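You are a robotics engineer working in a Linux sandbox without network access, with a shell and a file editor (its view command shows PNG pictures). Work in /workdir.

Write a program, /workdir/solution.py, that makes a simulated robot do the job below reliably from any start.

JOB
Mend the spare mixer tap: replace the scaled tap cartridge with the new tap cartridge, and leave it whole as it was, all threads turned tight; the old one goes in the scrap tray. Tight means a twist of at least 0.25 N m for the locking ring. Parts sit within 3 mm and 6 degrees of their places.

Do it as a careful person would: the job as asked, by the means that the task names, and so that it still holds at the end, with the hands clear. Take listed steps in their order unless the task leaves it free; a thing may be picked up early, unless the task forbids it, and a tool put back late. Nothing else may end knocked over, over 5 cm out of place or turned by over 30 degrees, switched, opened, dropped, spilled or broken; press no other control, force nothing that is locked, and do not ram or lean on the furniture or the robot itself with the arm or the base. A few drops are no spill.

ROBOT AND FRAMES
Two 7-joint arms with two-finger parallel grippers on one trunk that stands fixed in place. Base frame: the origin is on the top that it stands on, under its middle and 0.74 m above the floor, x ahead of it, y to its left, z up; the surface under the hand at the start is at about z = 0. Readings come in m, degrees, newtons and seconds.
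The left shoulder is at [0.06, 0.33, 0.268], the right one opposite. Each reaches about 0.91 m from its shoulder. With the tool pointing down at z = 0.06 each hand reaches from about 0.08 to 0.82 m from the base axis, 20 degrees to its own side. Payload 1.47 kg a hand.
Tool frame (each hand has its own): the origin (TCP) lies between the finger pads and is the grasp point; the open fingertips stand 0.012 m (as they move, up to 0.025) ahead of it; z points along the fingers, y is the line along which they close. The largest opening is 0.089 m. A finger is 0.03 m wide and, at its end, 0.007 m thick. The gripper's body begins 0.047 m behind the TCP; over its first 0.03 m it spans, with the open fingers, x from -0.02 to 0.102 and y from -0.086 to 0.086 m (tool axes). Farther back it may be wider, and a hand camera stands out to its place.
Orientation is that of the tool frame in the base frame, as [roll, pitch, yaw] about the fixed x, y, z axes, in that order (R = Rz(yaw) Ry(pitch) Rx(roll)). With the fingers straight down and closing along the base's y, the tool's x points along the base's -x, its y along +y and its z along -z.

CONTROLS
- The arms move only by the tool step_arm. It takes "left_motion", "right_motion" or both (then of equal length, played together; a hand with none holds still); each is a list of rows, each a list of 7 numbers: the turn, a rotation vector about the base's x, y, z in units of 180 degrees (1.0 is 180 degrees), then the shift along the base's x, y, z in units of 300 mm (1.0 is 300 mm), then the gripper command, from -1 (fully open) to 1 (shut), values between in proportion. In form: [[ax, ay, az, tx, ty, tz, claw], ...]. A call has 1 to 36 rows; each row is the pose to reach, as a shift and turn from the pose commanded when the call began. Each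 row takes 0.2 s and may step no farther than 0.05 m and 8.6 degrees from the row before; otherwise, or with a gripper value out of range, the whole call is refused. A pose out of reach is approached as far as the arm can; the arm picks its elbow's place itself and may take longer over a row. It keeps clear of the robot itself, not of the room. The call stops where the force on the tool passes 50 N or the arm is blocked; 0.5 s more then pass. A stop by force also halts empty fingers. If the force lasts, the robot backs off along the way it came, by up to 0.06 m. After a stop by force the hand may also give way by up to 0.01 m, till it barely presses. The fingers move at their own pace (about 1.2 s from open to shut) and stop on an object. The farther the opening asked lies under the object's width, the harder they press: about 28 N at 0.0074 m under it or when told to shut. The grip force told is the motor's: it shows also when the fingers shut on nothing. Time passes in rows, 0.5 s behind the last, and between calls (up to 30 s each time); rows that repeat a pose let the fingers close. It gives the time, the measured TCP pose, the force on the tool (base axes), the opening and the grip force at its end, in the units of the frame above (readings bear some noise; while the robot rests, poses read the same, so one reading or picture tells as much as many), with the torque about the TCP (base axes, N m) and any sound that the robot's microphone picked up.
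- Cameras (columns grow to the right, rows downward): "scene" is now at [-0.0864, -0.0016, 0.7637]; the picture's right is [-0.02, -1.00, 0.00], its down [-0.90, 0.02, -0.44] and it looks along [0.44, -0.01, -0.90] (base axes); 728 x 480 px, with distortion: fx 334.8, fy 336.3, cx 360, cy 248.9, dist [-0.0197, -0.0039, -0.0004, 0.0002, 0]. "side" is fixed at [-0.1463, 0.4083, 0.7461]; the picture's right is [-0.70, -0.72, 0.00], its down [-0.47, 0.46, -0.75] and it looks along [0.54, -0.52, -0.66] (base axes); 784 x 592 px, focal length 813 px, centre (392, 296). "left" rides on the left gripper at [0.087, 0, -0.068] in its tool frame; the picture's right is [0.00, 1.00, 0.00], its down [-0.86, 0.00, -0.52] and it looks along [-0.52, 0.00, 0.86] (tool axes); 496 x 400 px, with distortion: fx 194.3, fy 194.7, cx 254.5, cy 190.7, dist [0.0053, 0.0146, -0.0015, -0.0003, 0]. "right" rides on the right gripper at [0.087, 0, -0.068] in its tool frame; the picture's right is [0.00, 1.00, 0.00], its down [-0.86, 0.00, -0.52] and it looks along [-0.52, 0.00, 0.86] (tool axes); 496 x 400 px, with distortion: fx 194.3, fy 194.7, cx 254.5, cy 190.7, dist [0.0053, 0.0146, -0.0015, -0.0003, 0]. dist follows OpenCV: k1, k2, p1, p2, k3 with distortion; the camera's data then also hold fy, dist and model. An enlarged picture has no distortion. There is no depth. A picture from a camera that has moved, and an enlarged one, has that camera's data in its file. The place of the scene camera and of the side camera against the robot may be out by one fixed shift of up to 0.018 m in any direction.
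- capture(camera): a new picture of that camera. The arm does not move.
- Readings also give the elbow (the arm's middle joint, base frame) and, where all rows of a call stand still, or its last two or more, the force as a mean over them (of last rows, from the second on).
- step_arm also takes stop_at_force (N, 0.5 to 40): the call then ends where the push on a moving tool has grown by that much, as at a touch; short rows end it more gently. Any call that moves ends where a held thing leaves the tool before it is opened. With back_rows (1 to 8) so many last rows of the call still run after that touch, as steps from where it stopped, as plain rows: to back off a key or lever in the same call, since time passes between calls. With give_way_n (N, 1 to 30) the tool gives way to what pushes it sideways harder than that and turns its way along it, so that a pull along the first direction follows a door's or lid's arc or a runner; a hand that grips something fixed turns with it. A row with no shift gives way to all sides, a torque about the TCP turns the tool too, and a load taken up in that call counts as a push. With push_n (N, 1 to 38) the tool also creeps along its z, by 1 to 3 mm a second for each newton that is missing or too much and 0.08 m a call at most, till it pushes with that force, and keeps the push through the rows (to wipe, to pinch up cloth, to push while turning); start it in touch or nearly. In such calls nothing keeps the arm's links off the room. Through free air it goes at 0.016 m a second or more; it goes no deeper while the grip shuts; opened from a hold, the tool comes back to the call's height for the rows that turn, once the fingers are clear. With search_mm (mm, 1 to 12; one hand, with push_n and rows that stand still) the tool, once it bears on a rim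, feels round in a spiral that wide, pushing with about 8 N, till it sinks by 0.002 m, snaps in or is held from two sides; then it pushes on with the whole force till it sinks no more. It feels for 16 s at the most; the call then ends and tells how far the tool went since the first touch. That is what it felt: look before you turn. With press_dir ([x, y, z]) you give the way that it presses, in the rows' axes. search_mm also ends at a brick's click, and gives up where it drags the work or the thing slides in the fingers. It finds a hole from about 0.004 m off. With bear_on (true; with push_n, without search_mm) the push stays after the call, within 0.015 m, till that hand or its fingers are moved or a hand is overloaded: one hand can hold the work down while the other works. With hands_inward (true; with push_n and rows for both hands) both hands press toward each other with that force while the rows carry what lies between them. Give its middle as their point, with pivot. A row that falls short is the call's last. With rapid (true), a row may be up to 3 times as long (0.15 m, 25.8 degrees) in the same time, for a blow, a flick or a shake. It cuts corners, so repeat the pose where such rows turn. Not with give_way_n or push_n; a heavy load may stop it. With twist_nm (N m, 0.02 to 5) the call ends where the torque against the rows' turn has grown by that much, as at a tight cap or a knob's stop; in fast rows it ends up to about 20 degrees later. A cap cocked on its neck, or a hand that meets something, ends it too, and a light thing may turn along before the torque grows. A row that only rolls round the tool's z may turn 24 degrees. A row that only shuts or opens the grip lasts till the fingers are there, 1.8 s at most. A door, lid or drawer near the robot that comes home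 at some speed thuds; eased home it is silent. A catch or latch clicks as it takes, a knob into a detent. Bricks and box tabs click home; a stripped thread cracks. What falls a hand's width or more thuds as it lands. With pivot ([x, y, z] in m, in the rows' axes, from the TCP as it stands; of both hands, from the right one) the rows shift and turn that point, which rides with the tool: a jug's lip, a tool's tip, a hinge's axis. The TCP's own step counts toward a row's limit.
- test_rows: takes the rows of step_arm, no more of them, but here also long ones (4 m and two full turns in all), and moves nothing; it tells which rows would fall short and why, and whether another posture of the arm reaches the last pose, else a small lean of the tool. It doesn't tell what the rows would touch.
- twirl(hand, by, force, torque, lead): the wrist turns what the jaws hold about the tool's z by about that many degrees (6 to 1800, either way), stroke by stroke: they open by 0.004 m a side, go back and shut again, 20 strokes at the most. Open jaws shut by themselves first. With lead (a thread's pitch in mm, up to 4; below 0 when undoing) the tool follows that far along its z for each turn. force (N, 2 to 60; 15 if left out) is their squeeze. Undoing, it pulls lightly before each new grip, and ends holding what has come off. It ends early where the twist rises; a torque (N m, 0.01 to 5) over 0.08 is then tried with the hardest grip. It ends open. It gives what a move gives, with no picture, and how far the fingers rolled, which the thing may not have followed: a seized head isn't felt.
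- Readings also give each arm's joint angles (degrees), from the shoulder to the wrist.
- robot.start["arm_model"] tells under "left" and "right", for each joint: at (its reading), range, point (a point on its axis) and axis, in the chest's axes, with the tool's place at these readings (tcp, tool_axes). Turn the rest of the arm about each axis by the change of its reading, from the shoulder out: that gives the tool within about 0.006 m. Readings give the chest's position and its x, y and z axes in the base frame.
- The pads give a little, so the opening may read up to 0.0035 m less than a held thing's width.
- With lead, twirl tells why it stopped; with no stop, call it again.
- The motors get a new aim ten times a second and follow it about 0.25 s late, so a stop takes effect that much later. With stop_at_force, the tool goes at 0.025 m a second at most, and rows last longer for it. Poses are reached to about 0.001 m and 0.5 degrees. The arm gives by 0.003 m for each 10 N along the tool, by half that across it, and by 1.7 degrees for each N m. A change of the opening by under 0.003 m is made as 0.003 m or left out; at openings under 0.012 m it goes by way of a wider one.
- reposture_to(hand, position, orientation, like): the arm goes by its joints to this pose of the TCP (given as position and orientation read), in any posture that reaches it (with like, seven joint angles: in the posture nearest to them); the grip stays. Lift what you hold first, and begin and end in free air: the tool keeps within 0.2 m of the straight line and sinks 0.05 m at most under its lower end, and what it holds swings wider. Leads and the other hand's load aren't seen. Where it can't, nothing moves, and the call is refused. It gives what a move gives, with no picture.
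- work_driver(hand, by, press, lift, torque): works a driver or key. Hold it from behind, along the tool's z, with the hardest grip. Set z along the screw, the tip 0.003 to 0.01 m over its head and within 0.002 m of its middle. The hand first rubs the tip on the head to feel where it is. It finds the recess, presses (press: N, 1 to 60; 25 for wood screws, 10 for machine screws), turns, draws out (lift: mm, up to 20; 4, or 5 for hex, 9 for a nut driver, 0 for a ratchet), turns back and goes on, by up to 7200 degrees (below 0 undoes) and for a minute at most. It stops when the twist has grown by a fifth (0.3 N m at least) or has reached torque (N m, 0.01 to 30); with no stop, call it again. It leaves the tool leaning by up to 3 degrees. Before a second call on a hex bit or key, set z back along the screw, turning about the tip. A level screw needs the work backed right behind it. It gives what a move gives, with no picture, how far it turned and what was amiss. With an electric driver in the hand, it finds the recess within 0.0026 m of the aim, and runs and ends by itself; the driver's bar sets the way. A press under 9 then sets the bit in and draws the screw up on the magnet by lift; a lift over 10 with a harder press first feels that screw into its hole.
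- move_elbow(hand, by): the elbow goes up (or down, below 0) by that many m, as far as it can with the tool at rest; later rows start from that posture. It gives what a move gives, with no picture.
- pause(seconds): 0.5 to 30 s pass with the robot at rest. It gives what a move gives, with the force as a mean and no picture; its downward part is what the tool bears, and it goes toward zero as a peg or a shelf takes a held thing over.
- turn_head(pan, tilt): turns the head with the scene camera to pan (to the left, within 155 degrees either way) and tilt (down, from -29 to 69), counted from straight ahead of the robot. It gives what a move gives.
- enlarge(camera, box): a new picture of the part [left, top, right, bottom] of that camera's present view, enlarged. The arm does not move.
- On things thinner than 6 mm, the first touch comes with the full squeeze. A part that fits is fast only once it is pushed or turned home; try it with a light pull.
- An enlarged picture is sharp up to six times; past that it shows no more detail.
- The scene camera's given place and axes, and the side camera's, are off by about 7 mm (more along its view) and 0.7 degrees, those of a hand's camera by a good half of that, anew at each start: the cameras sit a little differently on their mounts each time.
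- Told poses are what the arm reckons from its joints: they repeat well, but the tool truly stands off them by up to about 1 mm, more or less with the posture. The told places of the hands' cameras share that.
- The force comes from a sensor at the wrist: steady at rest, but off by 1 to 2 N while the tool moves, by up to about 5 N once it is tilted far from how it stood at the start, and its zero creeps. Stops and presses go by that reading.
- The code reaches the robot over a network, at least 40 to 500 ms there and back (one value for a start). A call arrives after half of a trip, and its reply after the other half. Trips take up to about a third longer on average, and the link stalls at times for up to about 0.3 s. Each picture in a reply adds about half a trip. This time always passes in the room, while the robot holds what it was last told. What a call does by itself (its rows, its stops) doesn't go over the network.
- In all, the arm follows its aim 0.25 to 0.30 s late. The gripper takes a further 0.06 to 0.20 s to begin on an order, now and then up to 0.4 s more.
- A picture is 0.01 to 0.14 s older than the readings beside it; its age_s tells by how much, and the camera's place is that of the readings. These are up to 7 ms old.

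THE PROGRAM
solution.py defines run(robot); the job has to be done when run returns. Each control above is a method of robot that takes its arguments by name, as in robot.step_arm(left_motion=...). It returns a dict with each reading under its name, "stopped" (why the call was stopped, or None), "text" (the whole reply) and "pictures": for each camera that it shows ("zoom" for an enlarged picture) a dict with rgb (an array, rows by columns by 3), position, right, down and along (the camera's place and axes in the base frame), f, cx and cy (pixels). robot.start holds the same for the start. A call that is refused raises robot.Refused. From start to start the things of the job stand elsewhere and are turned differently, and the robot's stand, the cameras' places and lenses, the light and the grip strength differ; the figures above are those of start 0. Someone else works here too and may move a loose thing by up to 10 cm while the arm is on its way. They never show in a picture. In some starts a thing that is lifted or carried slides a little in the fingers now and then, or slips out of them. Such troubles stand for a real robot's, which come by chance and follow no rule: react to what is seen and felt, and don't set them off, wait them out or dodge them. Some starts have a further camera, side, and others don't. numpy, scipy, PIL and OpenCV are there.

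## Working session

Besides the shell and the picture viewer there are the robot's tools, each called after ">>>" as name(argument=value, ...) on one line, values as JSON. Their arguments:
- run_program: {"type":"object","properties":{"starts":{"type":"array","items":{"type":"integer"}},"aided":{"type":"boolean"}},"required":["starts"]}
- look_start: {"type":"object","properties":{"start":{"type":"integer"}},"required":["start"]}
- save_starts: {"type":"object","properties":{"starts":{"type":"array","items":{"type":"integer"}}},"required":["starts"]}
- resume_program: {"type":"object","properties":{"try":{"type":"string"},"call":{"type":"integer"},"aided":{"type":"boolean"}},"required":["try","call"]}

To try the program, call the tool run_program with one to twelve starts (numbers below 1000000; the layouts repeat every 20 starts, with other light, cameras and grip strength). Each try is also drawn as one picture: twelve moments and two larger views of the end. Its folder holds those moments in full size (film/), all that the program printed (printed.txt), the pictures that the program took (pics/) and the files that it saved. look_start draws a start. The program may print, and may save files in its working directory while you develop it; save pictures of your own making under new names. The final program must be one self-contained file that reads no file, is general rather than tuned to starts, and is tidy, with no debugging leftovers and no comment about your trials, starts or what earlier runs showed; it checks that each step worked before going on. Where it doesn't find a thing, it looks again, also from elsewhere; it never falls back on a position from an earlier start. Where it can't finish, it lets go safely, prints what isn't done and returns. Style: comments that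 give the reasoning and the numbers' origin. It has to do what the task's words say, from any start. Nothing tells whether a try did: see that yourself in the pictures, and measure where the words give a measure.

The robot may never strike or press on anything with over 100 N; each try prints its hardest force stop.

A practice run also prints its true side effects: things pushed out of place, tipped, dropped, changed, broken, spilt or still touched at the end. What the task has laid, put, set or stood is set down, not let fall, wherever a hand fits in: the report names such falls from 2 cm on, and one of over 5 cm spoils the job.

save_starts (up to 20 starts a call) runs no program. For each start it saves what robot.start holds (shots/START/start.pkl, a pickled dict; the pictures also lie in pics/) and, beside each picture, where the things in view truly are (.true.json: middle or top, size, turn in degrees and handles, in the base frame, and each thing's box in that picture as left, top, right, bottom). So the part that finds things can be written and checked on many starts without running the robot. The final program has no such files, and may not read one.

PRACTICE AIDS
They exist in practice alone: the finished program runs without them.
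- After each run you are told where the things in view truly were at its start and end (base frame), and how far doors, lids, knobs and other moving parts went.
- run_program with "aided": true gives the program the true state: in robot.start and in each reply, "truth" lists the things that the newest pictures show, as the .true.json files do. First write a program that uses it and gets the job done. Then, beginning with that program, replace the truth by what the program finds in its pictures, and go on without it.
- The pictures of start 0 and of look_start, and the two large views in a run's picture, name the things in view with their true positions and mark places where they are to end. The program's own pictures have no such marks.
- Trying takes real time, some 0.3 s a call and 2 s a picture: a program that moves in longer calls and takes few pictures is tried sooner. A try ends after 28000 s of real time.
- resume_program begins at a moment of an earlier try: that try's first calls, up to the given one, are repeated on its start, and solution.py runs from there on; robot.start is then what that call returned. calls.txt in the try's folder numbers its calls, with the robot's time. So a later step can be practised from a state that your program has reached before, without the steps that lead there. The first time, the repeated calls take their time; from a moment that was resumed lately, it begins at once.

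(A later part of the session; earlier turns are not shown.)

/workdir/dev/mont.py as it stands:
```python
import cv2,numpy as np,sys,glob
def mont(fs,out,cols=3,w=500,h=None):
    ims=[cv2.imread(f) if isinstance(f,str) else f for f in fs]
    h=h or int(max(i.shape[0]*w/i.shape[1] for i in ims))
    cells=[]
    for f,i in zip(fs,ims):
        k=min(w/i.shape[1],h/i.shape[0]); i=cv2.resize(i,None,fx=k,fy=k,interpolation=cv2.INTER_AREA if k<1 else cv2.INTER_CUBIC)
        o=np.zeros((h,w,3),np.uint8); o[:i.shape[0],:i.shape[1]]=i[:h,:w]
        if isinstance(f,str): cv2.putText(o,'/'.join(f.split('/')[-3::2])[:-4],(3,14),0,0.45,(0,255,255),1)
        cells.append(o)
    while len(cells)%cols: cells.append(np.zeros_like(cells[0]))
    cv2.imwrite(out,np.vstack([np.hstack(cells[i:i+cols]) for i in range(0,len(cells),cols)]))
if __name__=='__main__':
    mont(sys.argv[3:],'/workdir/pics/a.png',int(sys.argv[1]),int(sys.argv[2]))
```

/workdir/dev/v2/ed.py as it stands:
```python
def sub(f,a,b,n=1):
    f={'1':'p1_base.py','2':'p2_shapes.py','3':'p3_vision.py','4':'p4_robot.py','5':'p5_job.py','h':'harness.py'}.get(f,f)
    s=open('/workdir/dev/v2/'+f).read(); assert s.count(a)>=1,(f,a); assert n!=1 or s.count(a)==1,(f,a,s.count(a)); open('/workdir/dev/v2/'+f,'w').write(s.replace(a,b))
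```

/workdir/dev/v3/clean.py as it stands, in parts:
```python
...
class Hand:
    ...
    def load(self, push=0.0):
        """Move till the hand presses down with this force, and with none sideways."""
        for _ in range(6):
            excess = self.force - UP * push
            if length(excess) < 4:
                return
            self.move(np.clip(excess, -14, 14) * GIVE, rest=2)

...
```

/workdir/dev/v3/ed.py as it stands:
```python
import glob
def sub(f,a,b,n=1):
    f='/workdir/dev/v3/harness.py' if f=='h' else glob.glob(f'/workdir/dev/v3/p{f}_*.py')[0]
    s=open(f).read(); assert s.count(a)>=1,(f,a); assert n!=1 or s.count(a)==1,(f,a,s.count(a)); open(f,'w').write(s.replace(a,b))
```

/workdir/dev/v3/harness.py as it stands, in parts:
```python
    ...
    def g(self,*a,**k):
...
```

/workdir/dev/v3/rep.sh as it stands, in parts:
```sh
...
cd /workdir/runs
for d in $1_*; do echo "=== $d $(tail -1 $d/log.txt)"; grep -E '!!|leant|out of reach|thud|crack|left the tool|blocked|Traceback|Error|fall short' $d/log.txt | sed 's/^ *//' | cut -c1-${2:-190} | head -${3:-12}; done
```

View /workdir/pics/a.png

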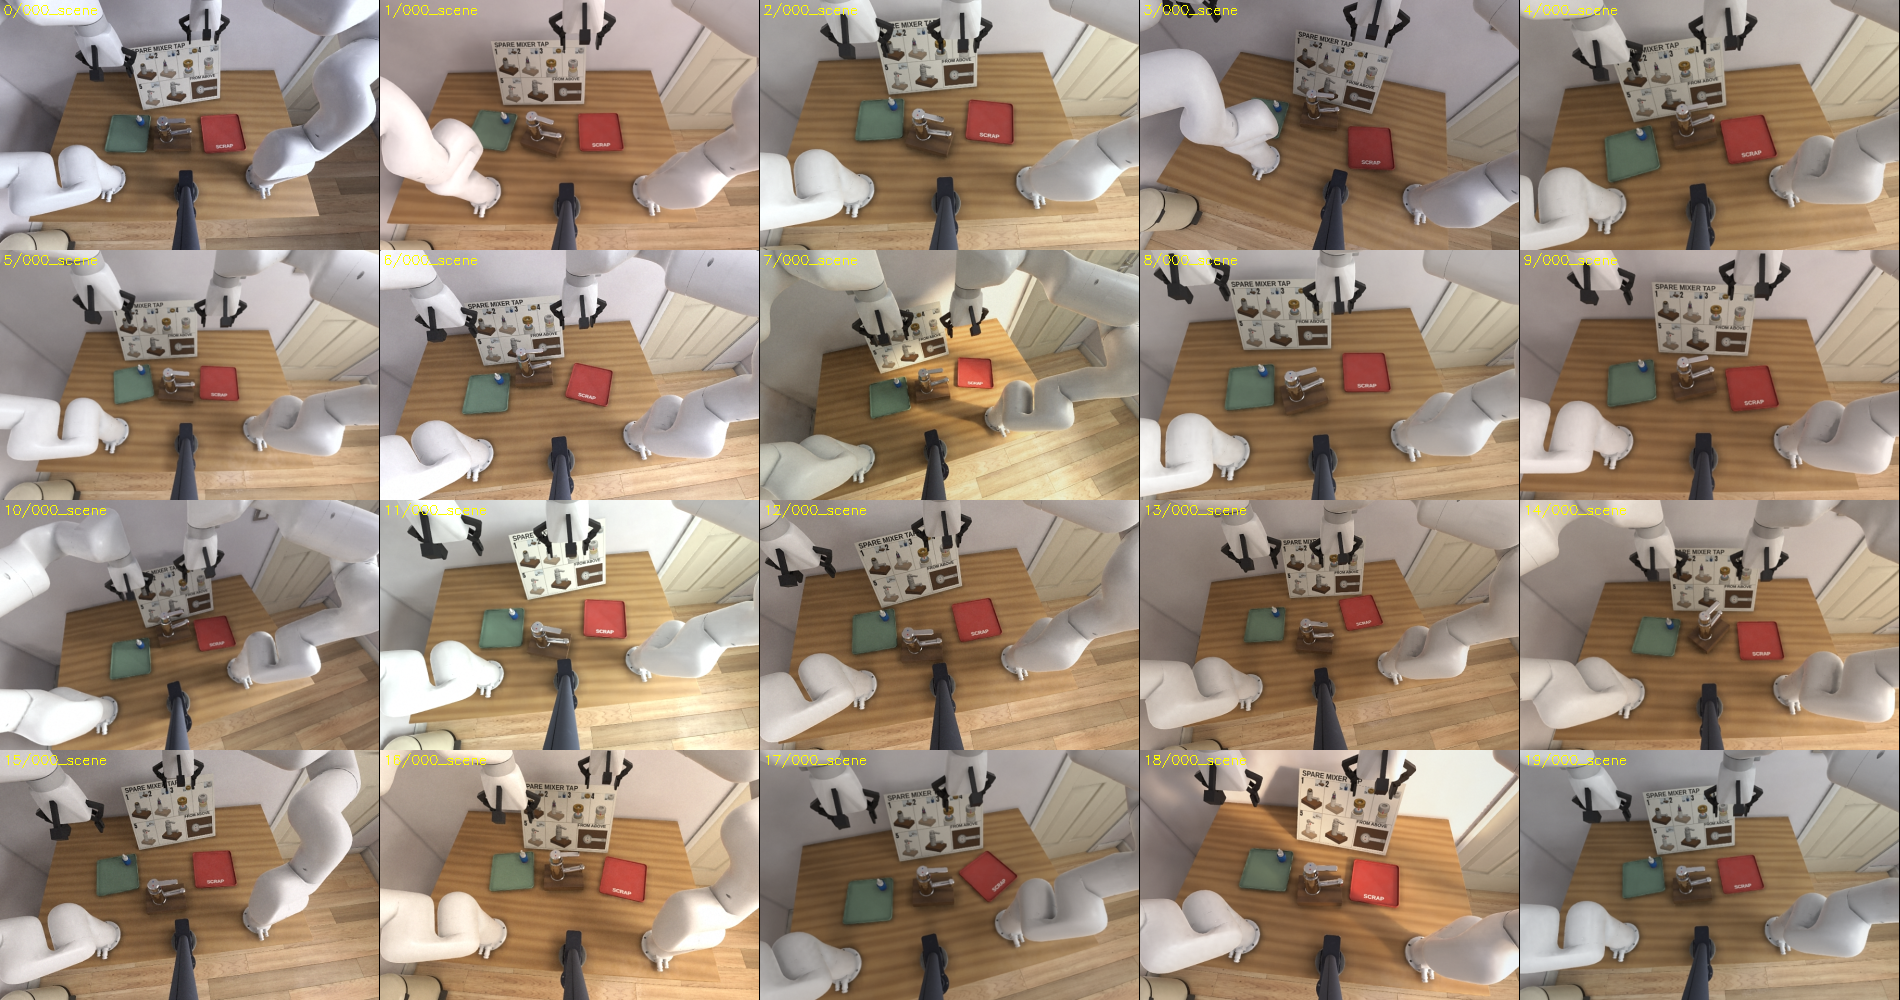

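```bash
cd /workdir/runs; for s in 0 2 6 11; do echo == $s; awk '/DROP tap/{p=1} p&&/examine\(|FOUND|-> <|RESULT/{print} /RESULT/&&p{exit}' 026_start$s/log.txt | sed 's/^ *//' | cut -c1-100 | paste - - | head -14; done
```

```text
== 0
140 examine(tap handle,[0.176, 0.151, 0.016])	-> <(184.2,177.5,29.5|-82.8,92.1) s=0.26>
141 examine(tap handle,[0.17, 0.224, 0.022])	-> <(215.5,199.9,24.3|91.2,92.4) s=0.21>
142 examine(tap handle,[0.155, 0.096, 0.022])	-> <(138.0,131.5,21.5|-83.6,89.3) s=0.21>
143 examine(tap handle,[0.238, 0.146, 0.058])	-> <(276.5,133.6,76.2|-169.4,127.0) s=0.16>
149 examine(tap handle,[0.174, 0.149, 0.022])	-> <(168.7,185.4,25.8|-70.7,149.8) s=0.27>
150 examine(tap handle,[0.207, 0.172, 0.016])	-> <(174.0,173.8,30.0|-0.8,167.8) s=0.15>
151 examine(tap handle,[0.162, 0.215, 0.022])	-> <(163.0,179.7,29.6|85.2,153.7) s=0.23>
152 examine(tap handle,[0.263, 0.165, 0.022])	-> <(217.0,178.6,33.9|0.4,96.6) s=0.22>
157 examine(tap handle,[0.19, 0.129, 0.058])	-> <(187.7,176.0,26.9|-72.5,100.5) s=0.28>
158 examine(tap handle,[0.175, 0.147, 0.022])	-> <(178.0,196.2,15.9|-82.0,74.9) s=0.27>
159 examine(tap handle,[0.167, 0.217, 0.022])	-> <(172.3,147.3,35.9|79.2,106.6) s=0.23>
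160 examine(tap handle,[0.295, 0.059, 0.058])	-> <(271.0,81.3,80.2|-75.8,118.7) s=0.17>
176 examine(tap handle,[0.7, 0.166, 0.022])	-> <(726.5,113.5,20.9|98.8,112.6) s=0.24>
177 examine(tap handle,[0.701, 0.472, 0.022])	-> <(654.3,489.5,25.3|-73.9,74.0) s=0.37>
== 2
140 examine(tap handle,[0.334, 0.031, 0.016])	-> <(338.9,73.0,8.3|-118.5,90.0) s=0.18>
141 examine(tap handle,[0.326, 0.148, 0.022])	-> <(311.1,130.1,23.5|2.8,110.6) s=0.17>
142 examine(tap handle,[0.348, 0.148, 0.022])	-> <(308.3,134.3,18.0|-2.3,92.9) s=0.18>
143 examine(tap handle,[0.315, 0.034, 0.058])	-> <(344.1,64.9,27.0|-120.9,157.5) s=0.38>
149 examine(tap handle,[0.332, 0.037, 0.022])	-> <(345.5,71.4,30.7|-121.8,153.1) s=0.24>
150 examine(tap handle,[0.288, 0.228, 0.026])	-> <(302.3,266.5,24.9|-86.5,80.1) s=0.23>
151 examine(tap handle,[0.357, 0.026, 0.022])	-> <(344.8,71.7,38.3|-118.8,172.1) s=0.20>
152 examine(tap handle,[0.219, 0.106, 0.058])	-> <(233.3,55.5,54.0|87.0,67.2) s=0.03>
157 examine(tap handle,[0.325, 0.03, 0.016])	-> <(349.6,38.0,32.2|-111.8,89.3) s=0.22>
158 examine(tap handle,[0.363, 0.096, 0.022])	-> <(333.3,72.9,25.2|61.9,94.4) s=0.30>
159 examine(tap handle,[0.304, 0.034, 0.058])	-> <(342.4,67.8,46.7|-107.7,147.9) s=0.23>
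160 examine(tap handle,[0.211, 0.022, 0.058])	-> <(220.9,51.2,94.6|-133.4,113.1) s=0.11>
->  FOUND tap handle (344.1,64.9,27.0|-120.9,157.5)	-> <(360.1,60.9,32.5|-18.1,168.1) w=44 use=2 c=3.01>
-> <(340.1,119.8,68.2|15.0,170.0) w=0 use=2 c=-0.12>	190 examine(tap handle,[0.33, 0.028, 0.022])
== 6
169 examine(tap handle,[0.481, 0.203, 0.022])	-> <(459.8,191.6,20.5|85.4,66.8) s=0.26>
170 examine(tap handle,[0.483, 0.134, 0.022])	-> <(445.2,196.4,53.8|-90.2,68.0) s=0.39>
176 examine(tap handle,[0.452, 0.121, 0.058])	-> <(495.9,132.7,34.8|-93.0,98.5) s=0.37>
177 examine(tap handle,[0.361, -0.042, 0.022])	-> <(385.6,-38.2,20.3|147.0,51.3) s=0.27>
182 examine(tap handle,[0.481, 0.094, 0.022])	-> <(473.7,82.5,22.2|90.1,86.5) s=0.27>
183 examine(tap handle,[0.485, 0.13, 0.022])	-> <(506.5,153.7,43.3|-100.0,90.8) s=0.27>
184 examine(tap handle,[0.48, 0.067, 0.022])	-> <(478.7,125.3,25.7|-89.4,87.3) s=0.28>
->  FOUND tap handle (445.2,196.4,53.8|-90.2,68.0)	-> <(456.5,201.5,65.6|76.9,139.0) w=31 use=2 c=3.54>
208 examine(tap handle,[0.36, 0.1, 0.058])	-> <(378.2,131.5,49.2|-92.1,83.9) s=0.09>
209 examine(tap handle,[0.445, 0.09, 0.058])	-> <(478.4,126.1,81.3|-81.8,101.2) s=0.18>
215 examine(tap handle,[0.493, 0.067, 0.022])	-> <(498.6,34.9,52.7|96.1,109.5) s=0.15>
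220 examine(tap handle,[0.485, 0.167, 0.022])	-> <(503.0,109.1,26.9|85.0,85.7) s=0.33>
227 examine(tap handle,[0.572, -0.534, 0.022])	-> <None s=0.00>
231 examine(tap handle,[0.595, -0.553, 0.022])	-> <None s=0.00>
== 11
232 examine(tap handle,[0.184, 0.018, 0.058])	-> <(167.1,-10.2,42.4|91.2,71.2) s=0.13>
233 examine(tap handle,[0.065, 0.003, 0.022])	-> <(27.1,26.1,42.5|-37.4,150.1) s=0.10>
234 examine(tap handle,[0.258, 0.042, 0.022])	-> <(278.8,-8.1,46.1|89.1,155.6) s=0.14>
235 examine(tap handle,[0.187, 0.152, 0.058])	-> <(222.8,144.4,60.0|161.2,75.3) s=0.11>
241 examine(tap handle,[0.002, 0.031, 0.016])	-> <(20.9,27.7,44.7|-164.2,114.1) s=0.28>
242 examine(tap handle,[0.001, 0.001, 0.016])	-> <(35.7,34.7,74.6|-134.0,154.3) s=0.27>
243 examine(tap handle,[0.253, 0.166, 0.022])	-> <(285.9,210.0,21.6|-178.2,100.5) s=0.25>
244 examine(tap handle,[0.211, 0.071, 0.058])	-> <(205.0,86.7,77.7|-105.6,113.9) s=0.11>
249 examine(tap handle,[0.012, -0.04, 0.016])	-> <(-19.8,-61.1,24.6|47.1,140.0) s=0.24>
250 examine(tap handle,[0.286, 0.022, 0.016])	-> <(288.1,1.2,21.4|109.4,43.5) s=0.17>
251 examine(tap handle,[0.119, 0.095, 0.058])	-> <(158.7,106.9,71.9|-119.2,100.0) s=0.10>
252 examine(tap handle,[0.12, 0.047, 0.058])	-> <(120.1,7.6,44.6|69.2,84.6) s=0.06>
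263 examine(tap handle,[0.502, 0.187, 0.022])	-> <None s=0.00>
264 examine(tap handle,[0.469, 0.184, 0.022])	-> <None s=0.00>
```

```bash
cd /workdir/runs; python3 ../dev/mont.py 4 480 026_start0/raw0140.png 026_start0/raw0141.png 026_start0/raw0150.png 026_start0/raw0158.png 026_start2/raw0140.png 026_start2/raw0141.png 026_start2/raw0150.png 026_start2/raw0158.png 026_start6/raw0377.png 026_start11/raw0250.png 026_start11/raw0249.png 026_start6/v0171.jpg
```

```text
(no output)
```

View /workdir/pics/a.png

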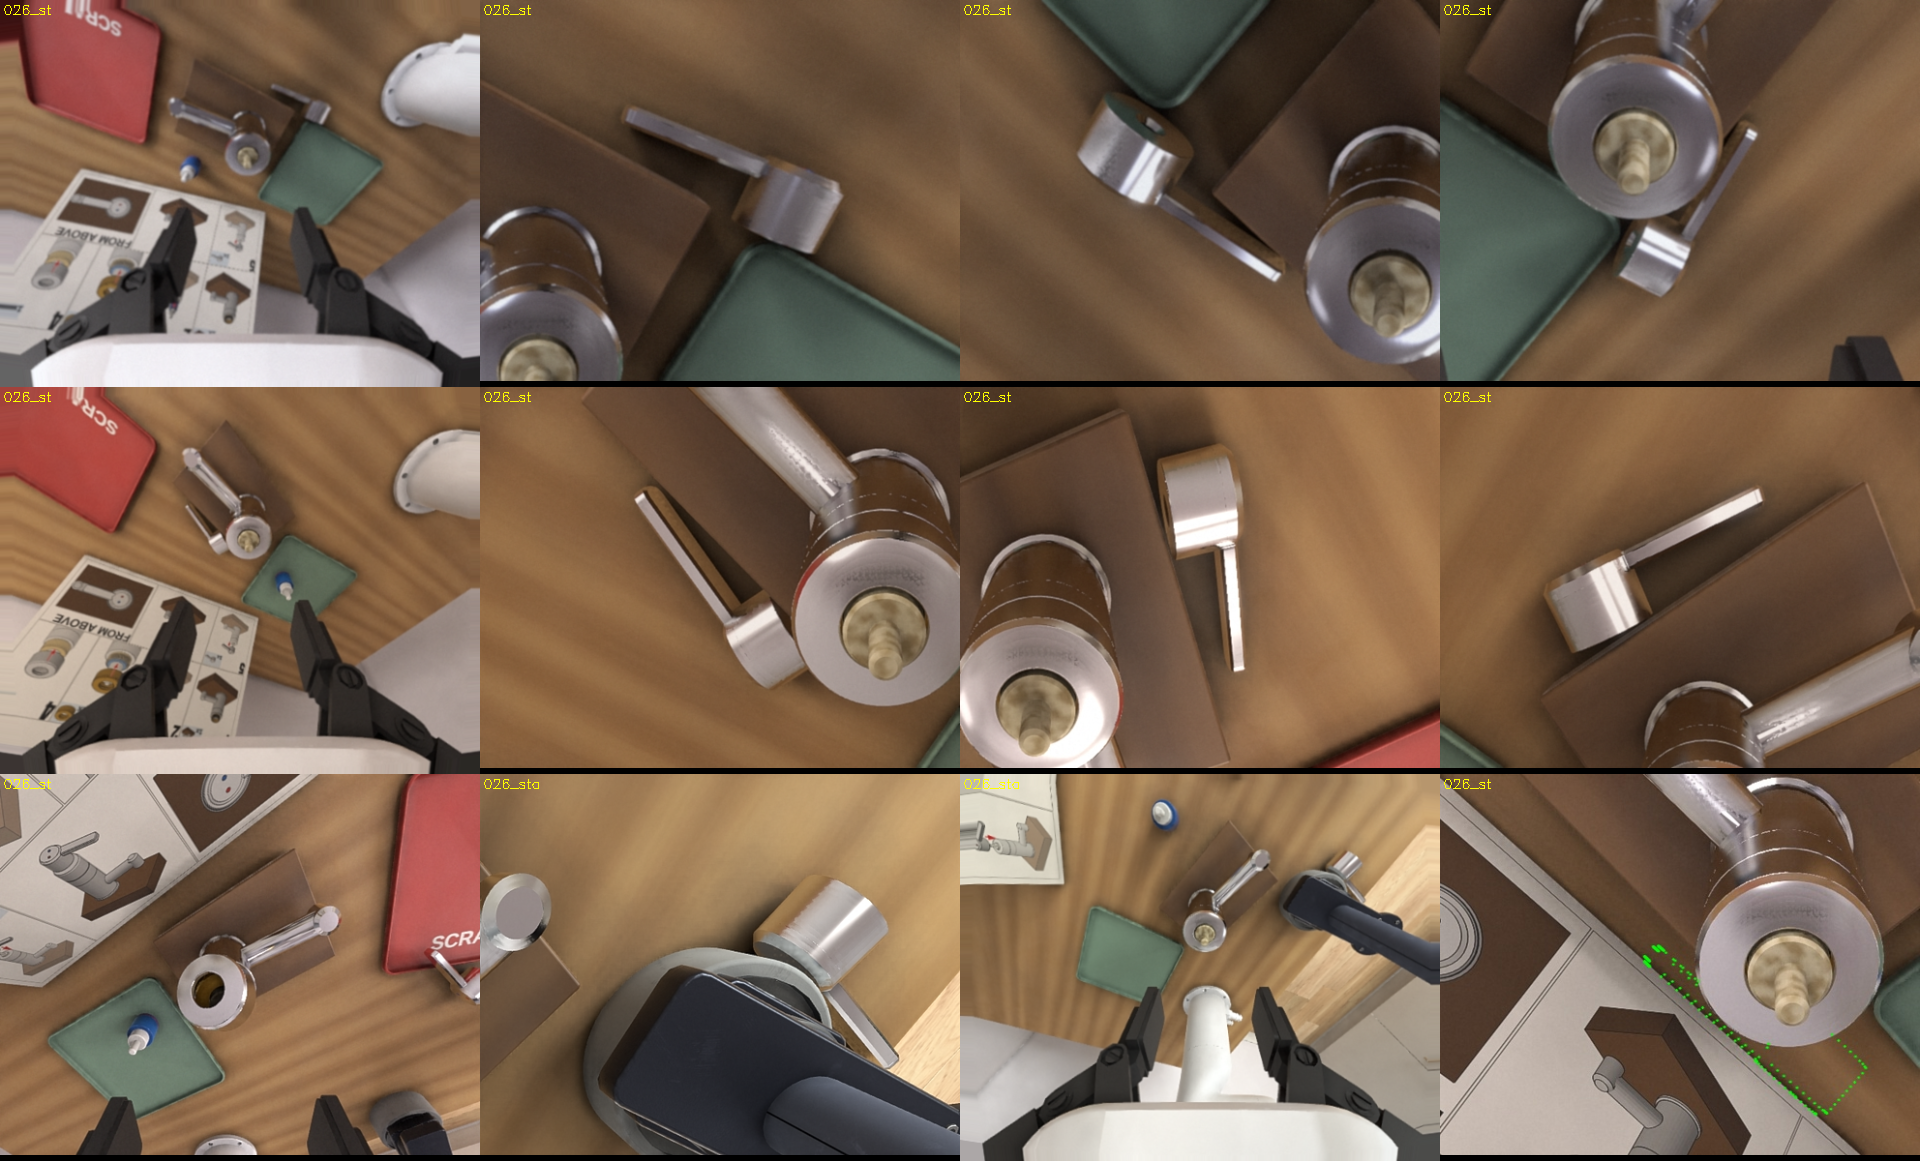

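```bash
cd /workdir/dev/v3; cp -r /workdir/dev/v3 /workdir/dev/v3_bak1; cat > /tmp/e1.py <<'EOF'
from ed import sub
sub('1','''"grey": (0.06, -0.04, 0.17), "brass": (0.27, -0.86, 0.32), "scale": (0.14, -0.26, 0.22),
''','''"grey": (0.06, -0.04, 0.17), "brass": (0.27, -0.86, 0.32), "scale": (0.14, -0.26, 0.22),
    "wood": (0.36, -0.50, 0.25),
''') if 0 else None
sub('2','''"grey": (0.06, -0.04, 0.17), "brass": (0.27, -0.86, 0.32), "scale": (0.14, -0.26, 0.22),
''','''"grey": (0.06, -0.04, 0.17), "brass": (0.27, -0.86, 0.32), "scale": (0.14, -0.26, 0.22),
    "wood": (0.36, -0.50, 0.25),
''') if 0 else None
EOF
grep -n '"grey": (0.06' p*.py; python3 - <<'EOF'
import cv2,numpy as np,glob,json
for i in range(0,20):
    im=cv2.imread(f'/workdir/shots/{i}/pics/000_scene.png')[:,:,::-1].astype(np.float32); c=json.load(open(f'/workdir/shots/{i}/pics/000_scene.json'))
    L=np.log(cv2.GaussianBlur(im,(0,0),1)+4); H=np.dstack([L[...,0]-L[...,1],L[...,2]-L[...,1]])
    R=np.column_stack([c['right'],c['down'],c['along']]); p=np.array(c['position'])
    def px(P): q=(np.array(P)-p)@R; return (q[:,:2]/q[:,2:]*c['f']+[c['cx'],c['cy']]).astype(int)
    w=px([(0.55,y,0) for y in np.arange(-0.45,-0.25,0.02)]); g=px([(0.9,y,0) for y in np.arange(-0.45,0.5,0.02)])
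    print(i,np.round(np.median(H[w[:,1],w[:,0]],0),2),np.round(np.median(H[g[:,1],g[:,0]],0),2))
EOF
```

```text
p2_shapes.py:9:    "grey": (0.06, -0.04, 0.17), "brass": (0.27, -0.86, 0.32), "scale": (0.14, -0.26, 0.22),
0 [ 0.25 -0.32] [0.01 0.05]
1 [ 0.29 -0.37] [ 0.08 -0.03]
2 [ 0.21 -0.38] [ 0.01 -0.02]
3 [ 0.28 -0.33] [0.04 0.03]
4 [ 0.24 -0.4 ] [ 0.04 -0.04]
5 [ 0.25 -0.37] [ 0.03 -0.02]
6 [ 0.22 -0.35] [ 0.03 -0.02]
7 [ 0.26 -0.52] [ 0.05 -0.11]
8 [ 0.26 -0.38] [ 0.04 -0.03]
9 [ 0.29 -0.4 ] [ 0.07 -0.07]
10 [ 0.25 -0.22] [ 0.04 -0.  ]
11 [ 0.19 -0.38] [-0.01 -0.03]
12 [ 0.29 -0.42] [ 0.07 -0.05]
13 [ 0.31 -0.42] [ 0.09 -0.08]
14 [ 0.29 -0.43] [ 0.07 -0.07]
15 [ 0.26 -0.4 ] [ 0.05 -0.05]
16 [ 0.29 -0.47] [ 0.1 -0.1]
17 [ 0.25 -0.35] [ 0.04 -0.03]
18 [ 0.31 -0.46] [ 0.1  -0.09]
19 [ 0.21 -0.37] [ 0.01 -0.01]
```

```bash
cd /workdir/runs; show(){ awk -v a=$2 -v b=$3 '{ if (match($0,/^ *(\. |!! |# )?[0-9]+ /)) { s=substr($0,RSTART,RLENGTH); gsub(/[^0-9]/,"",s); k=s+0 } if (k>=a && k<=b && ($1!="." || '${4:-0}')) print }' 026_start$1/log.txt | sed 's/^ *//' | cut -c1-170; }; declare -f show > /tmp/show.sh; echo == 8; show 8 250 263; show 8 312 372 | grep -v '^~' | head -50; echo == 14; show 14 192 214 1 | head -44
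```

```text
== 8
# 250 test_rows ['left hand would fall short: row 8, 9 (row 8: the arm would meet the other arm; short by 0.122 m and 0.0 degrees; another posture of the arm reaches th']
# 251 test_rows ['left hand would fall short: row 7, 8, 9 (row 7: the arm would meet the other arm; short by 0.05 m and 16.0 degrees; another posture of the arm reaches']
# 252 test_rows ['left hand would fall short: row 7, 8, 9 (row 7: the arm would meet the other arm; short by 0.043 m and 3.0 degrees; another posture of the arm reaches']
# 253 test_rows ['left hand would fall short: row 7, 8, 9 (row 7: the arm would meet the other arm; short by 0.006 m and 1.0 degrees; another posture of the arm reaches']
# 254 test_rows ['left hand would fall short: row 8, 9 (row 8: the arm would meet the other arm; short by 0.121 m and 0.0 degrees; another posture of the arm reaches th']
# 255 test_rows ['left hand would fall short: row 8, 9 (row 8: the arm would meet the other arm; short by 0.115 m and 0.0 degrees; another posture of the arm reaches th']
# 256 test_rows ['left hand would fall short: row 8, 9 (row 8: the arm would meet the other arm; short by 0.116 m and 0.0 degrees; another posture of the arm reaches th']
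# 257 test_rows ['left hand would fall short: row 7, 8, 9 (row 7: the arm would meet the other arm; short by 0.031 m and 7.0 degrees; another posture of the arm reaches']
-> <(108.1,-165.1,33.2|68.0,141.9) w=44 use=2 c=2.45>
261 measure_loose(tap handle)
~ v0262 search <(109.4,-164.7,33.3|88.6,178.7) s=0.22> 2nd 0.16 0.6s
!! 262 Mishap: the tap handle is not where it was | at (121.6,-127.4,84.2|68.0,142.1) gap 0.0616
262 regroup(tap handle)
263 l.get_clear()
312 fetch(tap handle)
312 pick_up(tap handle)
312 let_tap_go()
312 l.choose([789],Room,0.065)
# 313 test_rows ['left hand would fall short: row 8, 9 (row 8: the arm would meet the other arm; short by 0.109 m and 0.0 degrees; another posture of the arm reaches th']
# 314 test_rows ['left hand would fall short: row 7, 8, 9 (row 7: the arm would meet the other arm; short by 0.016 m and 3.0 degrees; another posture of the arm reaches']
# 315 test_rows ['left hand would fall short: row 8, 9 (row 8: the arm would meet the other arm; short by 0.105 m and 0.0 degrees; another posture of the arm reaches th']
# 316 test_rows ['left hand would fall short: row 8, 9 (row 8: the arm would meet the other arm; short by 0.108 m and 0.0 degrees; another posture of the arm reaches th']
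-> <(118.1,-120.7,32.7|75.2,156.2) w=20 use=2 c=2.52>
321 measure_loose(tap handle)
-> (105.9,-171.4,31.8|90.1,178.7)
322 l.close_on(tap handle,(105.9,-171.4,31.8|90.1,178.7),<(105.8,-117.3,29.9|89.9,148.7) w=20 use=2 c=2.52>)
!! 325 Mishap: the fingers missed the tap handle | at (105.5,-117.6,30.1|90.0,149.1) gap 0.0
325 regroup(tap handle)
326 l.get_clear()
326 l.let_go()
329 let_tap_go()
329 r.get_clear()
329 find_part(tap handle,[0.106, -0.171, 0.032])
# 330 test_rows ['left hand would fall short: row 6, 7, 8 (row 6: the arm would meet the other arm; short by 0.011 m and 32.0 degrees; another posture of the arm reache']
335 examine(tap handle,[0.104, -0.207, 0.016])
-> <(105.8,-173.6,33.7|-93.4,179.2) s=0.73>
->  FOUND tap handle (105.8,-173.6,33.7|-93.4,179.2)
336 fetch(tap handle)
336 pick_up(tap handle)
336 let_tap_go()
336 l.choose([758],Room,0.065)
# 337 test_rows ['left hand would fall short: row 7, 8, 9 (row 7: the arm would meet the other arm; short by 0.01 m and 8.0 degrees; no clear posture reaches the last p']
# 338 test_rows ['left hand would fall short: row 8, 9 (row 8: the arm would meet the other arm; short by 0.213 m and 0.0 degrees; no clear posture reaches the last pos']
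# 339 test_rows ['left hand would fall short: row 6, 7, 8, 9 (row 6: the arm would meet the other arm; short by 0.0 m and 13.0 degrees; no clear posture reaches the las']
# 340 test_rows ['left hand would fall short: row 6, 7, 8, 9 (row 6: the arm would meet the other arm; short by 0.004 m and 1.0 degrees; no clear posture reaches the la']
-> <(110.8,-169.2,32.1|41.7,149.2) w=44 use=2 c=2.42>
343 measure_loose(tap handle)
-> (106.9,-172.6,31.2|-93.7,179.2)
344 l.close_on(tap handle,(106.9,-172.6,31.2|-93.7,179.2),<(111.9,-168.2,29.6|41.3,149.2) w=44 use=2 c=2.42>)
349 hand_over()
349 let_tap_go()
349 measure_in_hand()
-> (105.5,-173.6,249.9|-94.6,175.9)
350 l.choose([96],Room)
# 352 step_arm ['the right upper arm leant on something, up to 6 N']
-> <(350.0,0.0,370.0|-129.6,90.0) w=44 use=2 c=1.19>
356 measure_in_hand()
!! 357 Mishap: the tap handle does not sit in the fingers as it should | at (349.5,-0.1,369.5|-125.0,90.3) gap 0.0437
357 regroup(tap handle)
358 l.get_clear()
358 let_tap_go()
358 r.get_clear()
358 find_tap()
358 seek(tap,[Shape],[9],[0.256, 0.084, 0.0],0.25,0.006)
== 14
. 192 l (237.5,-197.6,249.1|-88.9,160.6) F=[0.0, -0.7, 1.4] T=-0.02 g=0.0616 t=604.4 q=[41, 27, 31, 81, 4, 83, -19]
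-> <(216.1,-195.3,41.1|-88.7,160.6) w=44 use=2 c=2.38>
. 193 l (237.8,-197.5,103.1|-88.7,160.6) F=[-0.2, -0.6, 1.0] T=-0.02 g=0.0616 t=606.7 q=[42, 35, 29, 95, 1, 63, -22]
193 measure_loose(tap handle)
~ v0194 search <(217.1,-198.5,40.5|96.6,160.2) s=0.46> 2nd 0.12 0.6s
-> (217.1,-198.5,40.5|96.6,160.2)
194 l.close_on(tap handle,(217.1,-198.5,40.5|96.6,160.2),<(217.2,-198.6,40.9|-97.5,160.2) w=44 use=2 c=2.38>)
. 195 l (239.2,-201.9,102.3|-97.3,160.2) F=[-0.3, -0.3, 0.9] T=-0.01 g=0.0616 t=609.0 q=[41, 37, 30, 92, 0, 65, -30]
. 196 l (216.7,-198.3,40.3|-97.3,160.6) F=[-0.3, -0.3, 1.0] T=0.00 g=0.0616 t=612.5 q=[43, 40, 29, 98, -2, 56, -28]
. 197 l (217.3,-198.7,41.2|-97.8,160.1) F=[-0.3, -0.4, 1.1] T=-0.01 g=0.0616 t=613.7 q=[43, 41, 29, 97, -2, 57, -29]
. 198 l (217.3,-198.7,41.1|-97.8,160.0) F=[0.1, -0.1, 0.3] T=0.00 g=0.0435 t=615.7 q=[43, 41, 29, 97, -2, 57, -29]
. 199 l (217.0,-198.1,249.3|-97.8,160.0) F=[0.1, 0.0, -1.5] T=0.00 g=0.0435 t=619.2 q=[41, 27, 34, 82, 3, 84, -26]
199 hand_over()
199 let_tap_go()
199 measure_in_hand()
~ v0200 search <(216.4,-197.4,248.3|100.7,160.2) s=0.46> 2nd 0.24 0.4s
~ v0200 refine <(216.4,-197.7,248.3|100.6,160.2) s=0.44>
-> (216.6,-197.4,248.2|100.7,160.2)
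200 l.choose([96],Room)
. 202 l (350.5,-0.3,370.3|180.0,90.0) F=[0.6, -0.4, -1.0] T=-0.17 g=0.0435 t=624.6 q=[35, -26, -13, 151, 100, 68, -174]
-> <(350.0,0.0,370.0|-180.0,90.0) w=44 use=2 c=1.23>
. 203 l (350.4,-0.6,370.3|-179.9,90.1) F=[0.5, -0.3, -1.3] T=-0.15 g=0.0435 t=626.0 q=[35, -26, -13, 151, 100, 68, -174]
203 measure_in_hand()
~ v0204 search <(350.8,-1.8,369.5|-1.3,89.5) s=0.35> 2nd 0.21 0.5s
~ v0204 refine <(350.8,-1.8,369.5|-1.3,89.5) s=0.35>
-> (350.9,-1.8,369.7|-1.3,89.5)
204 r.choose([24],Room,0.1)
. 206 r (346.4,-345.8,346.1|33.3,150.3) F=[-0.7, -0.1, 0.7] T=-0.07 g=0.0381 t=629.5 q=[3, -34, -21, 130, 17, 90, -52]
. 207 r (363.4,-240.6,332.1|-6.3,120.5) F=[-0.4, -0.3, -0.2] T=0.01 g=0.0381 t=631.8 q=[0, -29, -19, 141, 47, 88, -14]
. 208 r (379.9,-136.9,319.0|-1.2,90.4) F=[0.1, -0.5, -0.7] T=0.09 g=0.0381 t=634.2 q=[7, -16, -17, 151, 80, 93, 15]
-> <(380.6,-37.0,318.0|-1.3,90.5) w=20 use=1 c=1.20>
208 r.close_on(tap handle,(350.9,-1.8,369.7|-1.3,89.5),<(380.6,-37.0,318.0|-1.3,90.5) w=20 use=1 c=1.20>)
. 209 r (380.5,-101.4,318.7|-0.8,90.5) F=[0.0, -0.4, -0.8] T=0.10 g=0.0381 t=635.3 q=[10, -16, -13, 151, 86, 89, 14]
. 210 r (380.6,-102.7,318.5|-1.4,90.4) F=[0.0, -0.4, -0.8] T=0.10 g=0.0381 t=636.4 q=[10, -16, -13, 152, 86, 88, 15]
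. 211 r (379.8,-37.1,317.9|-1.4,90.4) F=[-0.1, -0.5, -1.0] T=0.08 g=0.0381 t=640.0 q=[16, -15, -5, 151, 97, 81, 14]
. 212 r (381.1,-37.0,317.9|-1.8,90.9) F=[0.0, -0.5, -0.8] T=0.10 g=0.0381 t=641.1 q=[16, -15, -5, 150, 96, 81, 14]
. 213 r (381.0,-37.0,317.9|-1.8,90.9) F=[-0.1, -0.1, 0.1] T=-0.01 g=0.0 t=642.9 q=[16, -15, -5, 150, 96, 81, 14]
!! 213 Mishap: the fingers missed the tap handle | at (350.3,-0.5,370.4|179.6,89.6) gap 0.0435
213 regroup(tap handle)
. 214 l (350.3,-0.5,370.4|179.6,89.6) F=[-0.1, 0.0, -0.2] T=0.01 g=0.0435 t=645.5 q=[35, -26, -13, 151, 100, 68, -174]
214 l.get_clear()
214 let_tap_go()
214 r.get_clear()
214 r.let_go()
```

```bash
cd /workdir/runs; . /tmp/show.sh; echo == 9; show 9 243 258 | head -24; echo == 4; show 4 176 194 | head -30;  echo == 2; show 2 495 508 1 | head -30; echo == 11; show 11 140 157 1 | tail -22;  show 11 383 392 | tail -6; python3 ../dev/mont.py 4 480 026_start8/v0262.jpg 026_start8/v0322.jpg 026_start8/v0357.jpg 026_start8/v0350.jpg 026_start14/v0194.jpg 026_start14/v0200.jpg 026_start14/v0204.jpg 026_start9/v0255.jpg 026_start10/v0060.jpg 026_start10/v0189.jpg
```

```text
== 9
243 fetch(tap handle)
243 pick_up(tap handle)
243 let_tap_go()
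243 l.choose([439],Room,0.065)
-> <(464.8,238.6,43.8|78.2,150.0) w=20 use=1 c=1.63>
249 measure_loose(tap handle)
~ v0250 search <(449.2,170.9,0.0|77.6,0.0) s=0.58> 2nd 0.13 0.4s
-> (449.2,170.9,0.0|77.6,0.0)
250 l.close_on(tap handle,(449.2,170.9,0.0|77.6,0.0),<(464.3,239.6,43.8|77.6,150.0) w=20 use=1 c=1.63>)
254 set_down(left,[900],[900],True)
254 measure_in_hand()
~ v0255 search <(450.5,178.1,207.3|77.1,15.2) s=0.19> 2nd 0.18 0.5s
~ v0255 refine <(449.2,167.3,208.1|77.4,2.7) s=0.21>
!! 255 Mishap: the tap handle does not sit in the fingers as it should | at (463.9,239.0,249.8|77.5,150.2) gap 0.02
255 regroup(tap handle)
256 l.get_clear()
256 let_tap_go()
256 r.get_clear()
256 find_tap()
256 seek(tap,[Shape],[9],[0.299, 0.07, 0.0],0.25,0.006)
== 4
176 hand_over()
176 let_tap_go()
176 measure_in_hand()
~ v0177 search <(93.6,-67.3,254.6|-119.5,179.6) s=0.73> 2nd 0.42 0.4s
~ v0177 refine <(93.6,-67.3,254.6|-119.5,179.6) s=0.73>
-> (93.1,-68.0,255.1|-119.7,178.9)
177 l.choose([96],Room)
-> <(350.0,0.0,370.0|-0.0,90.0) w=44 use=2 c=1.22>
180 measure_in_hand()
~ v0181 search <(347.9,3.5,368.5|1.1,89.9) s=0.58> 2nd 0.36 0.5s
~ v0181 refine <(348.5,4.0,369.0|2.3,89.6) s=0.61>
-> (349.6,4.6,369.6|0.2,90.2)
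181 r.choose([24],Room,0.1)
-> <(380.1,-29.9,421.4|0.2,89.8) w=20 use=1 c=1.23>
183 r.close_on(tap handle,(349.6,4.6,369.6|0.2,90.2),<(380.1,-29.9,421.4|0.2,89.8) w=20 use=1 c=1.23>)
187 l.let_go()
-> True
191 set_down(right,[698],[698],True)
191 r.choose([8376],Room)
# 192 test_rows ['right hand would fall short: row 7, 8 (row 7: the arm is stretched; short by 0.04 m and 20.0 degrees; another posture of the arm reaches the last pose']
# 193 test_rows ['right hand would fall short: row 7, 8 (row 7: the arm is stretched; short by 0.042 m and 24.0 degrees; another posture of the arm reaches the last pos']
!! 193 Mishap: there is no room to set the tap handle down | at (330.1,450.1,360.1|-86.1,179.7) gap 0.0615
193 regroup(tap handle)
194 l.get_clear()
194 let_tap_go()
194 r.get_clear()
== 2
. 495 l (342.6,254.8,330.1|66.0,179.8) F=[-0.3, 0.4, -0.4] T=0.02 g=0.0728 t=2394.9 q=[66, -47, -33, 131, -24, 91, 108]
. 496 l (330.7,450.5,360.3|-85.9,179.8) F=[0.2, 0.1, -0.4] T=0.01 g=0.0728 t=2399.7 q=[95, -89, -31, 117, -52, 138, -35]
!! 496 Mishap: the dome cover lay where no hand could grip it | at (330.7,450.5,360.3|-85.9,179.8) gap 0.0728
496 regroup(dome cover)
. 497 l (330.7,450.3,360.2|-85.8,179.9) F=[0.1, 0.4, -0.5] T=0.01 g=0.0728 t=2402.5 q=[95, -89, -31, 117, -52, 138, -35]
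497 l.get_clear()
497 let_tap_go()
. 498 r (242.5,11.4,89.7|-150.4,126.9) F=[5.6, -2.2, 0.1] T=-0.03 g=0.0228 t=2403.9 q=[58, -7, -6, 161, 124, 34, 71]
. 499 r (242.5,11.4,89.7|-150.3,126.9) F=[3.3, -1.7, 0.0] T=0.00 g=0.0228 t=2405.3 q=[58, -7, -6, 161, 124, 34, 71]
. 500 r (241.7,13.9,91.9|-149.8,126.9) F=[0.0, -0.2, -0.1] T=0.00 g=0.0444 t=2406.7 q=[58, -8, -6, 161, 123, 34, 72]
. 501 r (239.7,-26.7,121.6|-149.8,126.9) F=[-0.2, 0.0, 0.0] T=-0.02 g=0.0448 t=2408.1 q=[56, -23, -8, 169, 109, 30, 84]
. 502 r (235.1,-85.8,282.3|-150.0,126.8) F=[-0.4, -0.2, -0.6] T=-0.03 g=0.0444 t=2411.6 q=[117, -80, -39, 152, 130, -50, 58]
. 503 r (235.1,-85.3,330.1|-149.9,126.8) F=[0.0, 0.0, -0.2] T=0.00 g=0.0444 t=2412.8 q=[121, -76, -34, 144, 134, -54, 58]
. 504 r (259.4,-177.7,337.6|-77.0,139.8) F=[0.1, -0.8, -0.3] T=0.00 g=0.0444 t=2415.2 q=[128, -85, -30, 136, 134, -83, 2]
. 505 r (282.7,-268.0,345.6|-22.8,153.3) F=[-0.1, -0.6, -0.3] T=-0.03 g=0.0444 t=2417.6 q=[116, -78, -34, 127, 141, -95, -70]
. 506 r (305.8,-358.1,352.2|29.7,166.8) F=[-0.1, -0.7, -1.0] T=-0.05 g=0.0444 t=2420.0 q=[90, -56, -49, 115, 149, -95, -163]
. 507 r (309.1,-369.7,352.2|37.3,168.3) F=[-0.1, -0.8, -0.7] T=-0.05 g=0.0444 t=2421.2 q=[88, -53, -51, 114, 150, -95, -175]
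# 507 step_arm ['right hand out of reach, approached as far as the arm can: row 2 (row 2: joint 6, 7 at its end (1 is at the shoulder); short by 0.012 m and 7.0 degree']
!! 507 Mishap: the right arm fell short | at (330.6,450.3,360.2|-85.8,179.9) gap 0.0728
507 regroup(dome cover)
. 508 l (330.6,450.3,360.2|-85.8,179.9) F=[0.3, 0.4, -0.6] T=0.01 g=0.0728 t=2424.0 q=[95, -89, -32, 117, -52, 138, -35]
508 l.get_clear()
508 let_tap_go()
508 r.get_clear()
== 11
144 let_tap_go()
. 145 r (156.8,14.2,87.5|-155.0,116.7) F=[-2.0, -2.7, -4.4] T=0.01 g=0.0305 t=275.7 q=[28, -6, 23, 168, 115, 57, 92]
. 146 r (156.5,13.4,86.6|-155.1,116.4) F=[-1.1, -4.3, -2.2] T=0.02 g=0.0305 t=276.9 q=[28, -6, 23, 168, 115, 57, 91]
. 147 r (156.4,13.2,86.3|-155.1,116.3) F=[-1.3, -3.6, -1.7] T=-0.01 g=0.0305 t=278.2 q=[28, -6, 23, 168, 115, 57, 90]
. 148 r (156.4,13.2,86.3|-155.1,116.3) F=[-1.2, -3.6, -0.2] T=0.05 g=0.0305 t=279.4 q=[28, -6, 23, 168, 115, 57, 90]
. 149 r (156.5,13.3,86.3|-155.1,116.2) F=[0.0, 0.5, 0.2] T=0.02 g=0.0447 t=281.1 q=[28, -6, 23, 168, 115, 57, 90]
. 150 r (170.6,-27.9,113.6|-154.8,118.0) F=[0.0, -0.1, 0.2] T=0.01 g=0.0447 t=282.4 q=[24, -21, 18, 174, 100, 60, 103]
. 151 r (240.9,-109.9,273.0|-154.9,117.2) F=[-0.7, 0.1, 0.1] T=-0.06 g=0.0447 t=285.1 q=[8, -43, -4, 162, 58, 85, 132]
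. 152 r (240.8,-109.4,330.6|-154.9,117.2) F=[-0.5, 0.5, 0.4] T=-0.04 g=0.0447 t=286.2 q=[8, -47, -4, 156, 57, 90, 140]
. 153 r (263.4,-195.2,336.7|-93.7,132.8) F=[0.4, -0.1, 0.6] T=0.06 g=0.0447 t=288.4 q=[13, -46, -16, 146, 34, 92, 88]
. 154 r (286.2,-279.6,345.4|-24.9,148.5) F=[0.0, 0.2, 0.1] T=0.04 g=0.0447 t=290.7 q=[26, -48, -28, 136, 11, 93, 38]
. 155 r (307.7,-365.2,352.8|27.6,164.0) F=[-0.1, -0.5, -0.2] T=0.04 g=0.0447 t=293.0 q=[43, -54, -37, 128, -13, 98, -11]
. 156 r (329.6,-450.0,359.3|86.2,179.7) F=[-0.3, -0.3, -0.1] T=0.05 g=0.0447 t=295.2 q=[58, -63, -41, 122, -38, 109, -63]
!! 156 Mishap: the right hand missed the spout | at (235.5,264.7,300.0|71.5,179.7) gap 0.0415
156 regroup(tap handle)
. 157 l (235.5,264.7,300.0|71.5,179.7) F=[-0.2, 0.2, 0.5] T=0.01 g=0.0415 t=297.8 q=[24, -61, -2, 149, -2, 92, 95]
157 l.get_clear()
157 let_tap_go()
157 r.get_clear()
157 find_part(tap handle,[0.236, 0.265, 0.3])
157 find_tap()
157 seek(tap,[Shape,Shape,Shape],[9],[0.176, 0.085, 0.0],0.25,0.006)
# 391 test_rows ["right hand would fall short: row 1, 2, 3, 4, 5 (row 1: the arm would meet the robot's body; short by 0.006 m and 1.0 degrees; another posture of the a"]
!! 391 Failed: the right hand cannot reach the spout | at (241.7,260.2,299.4|68.0,179.7) gap 0.0725
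RESULT FAIL dome cover the right hand cannot reach the spout
391 wind_up()
391 l.get_clear()
391 let_tap_go()
```

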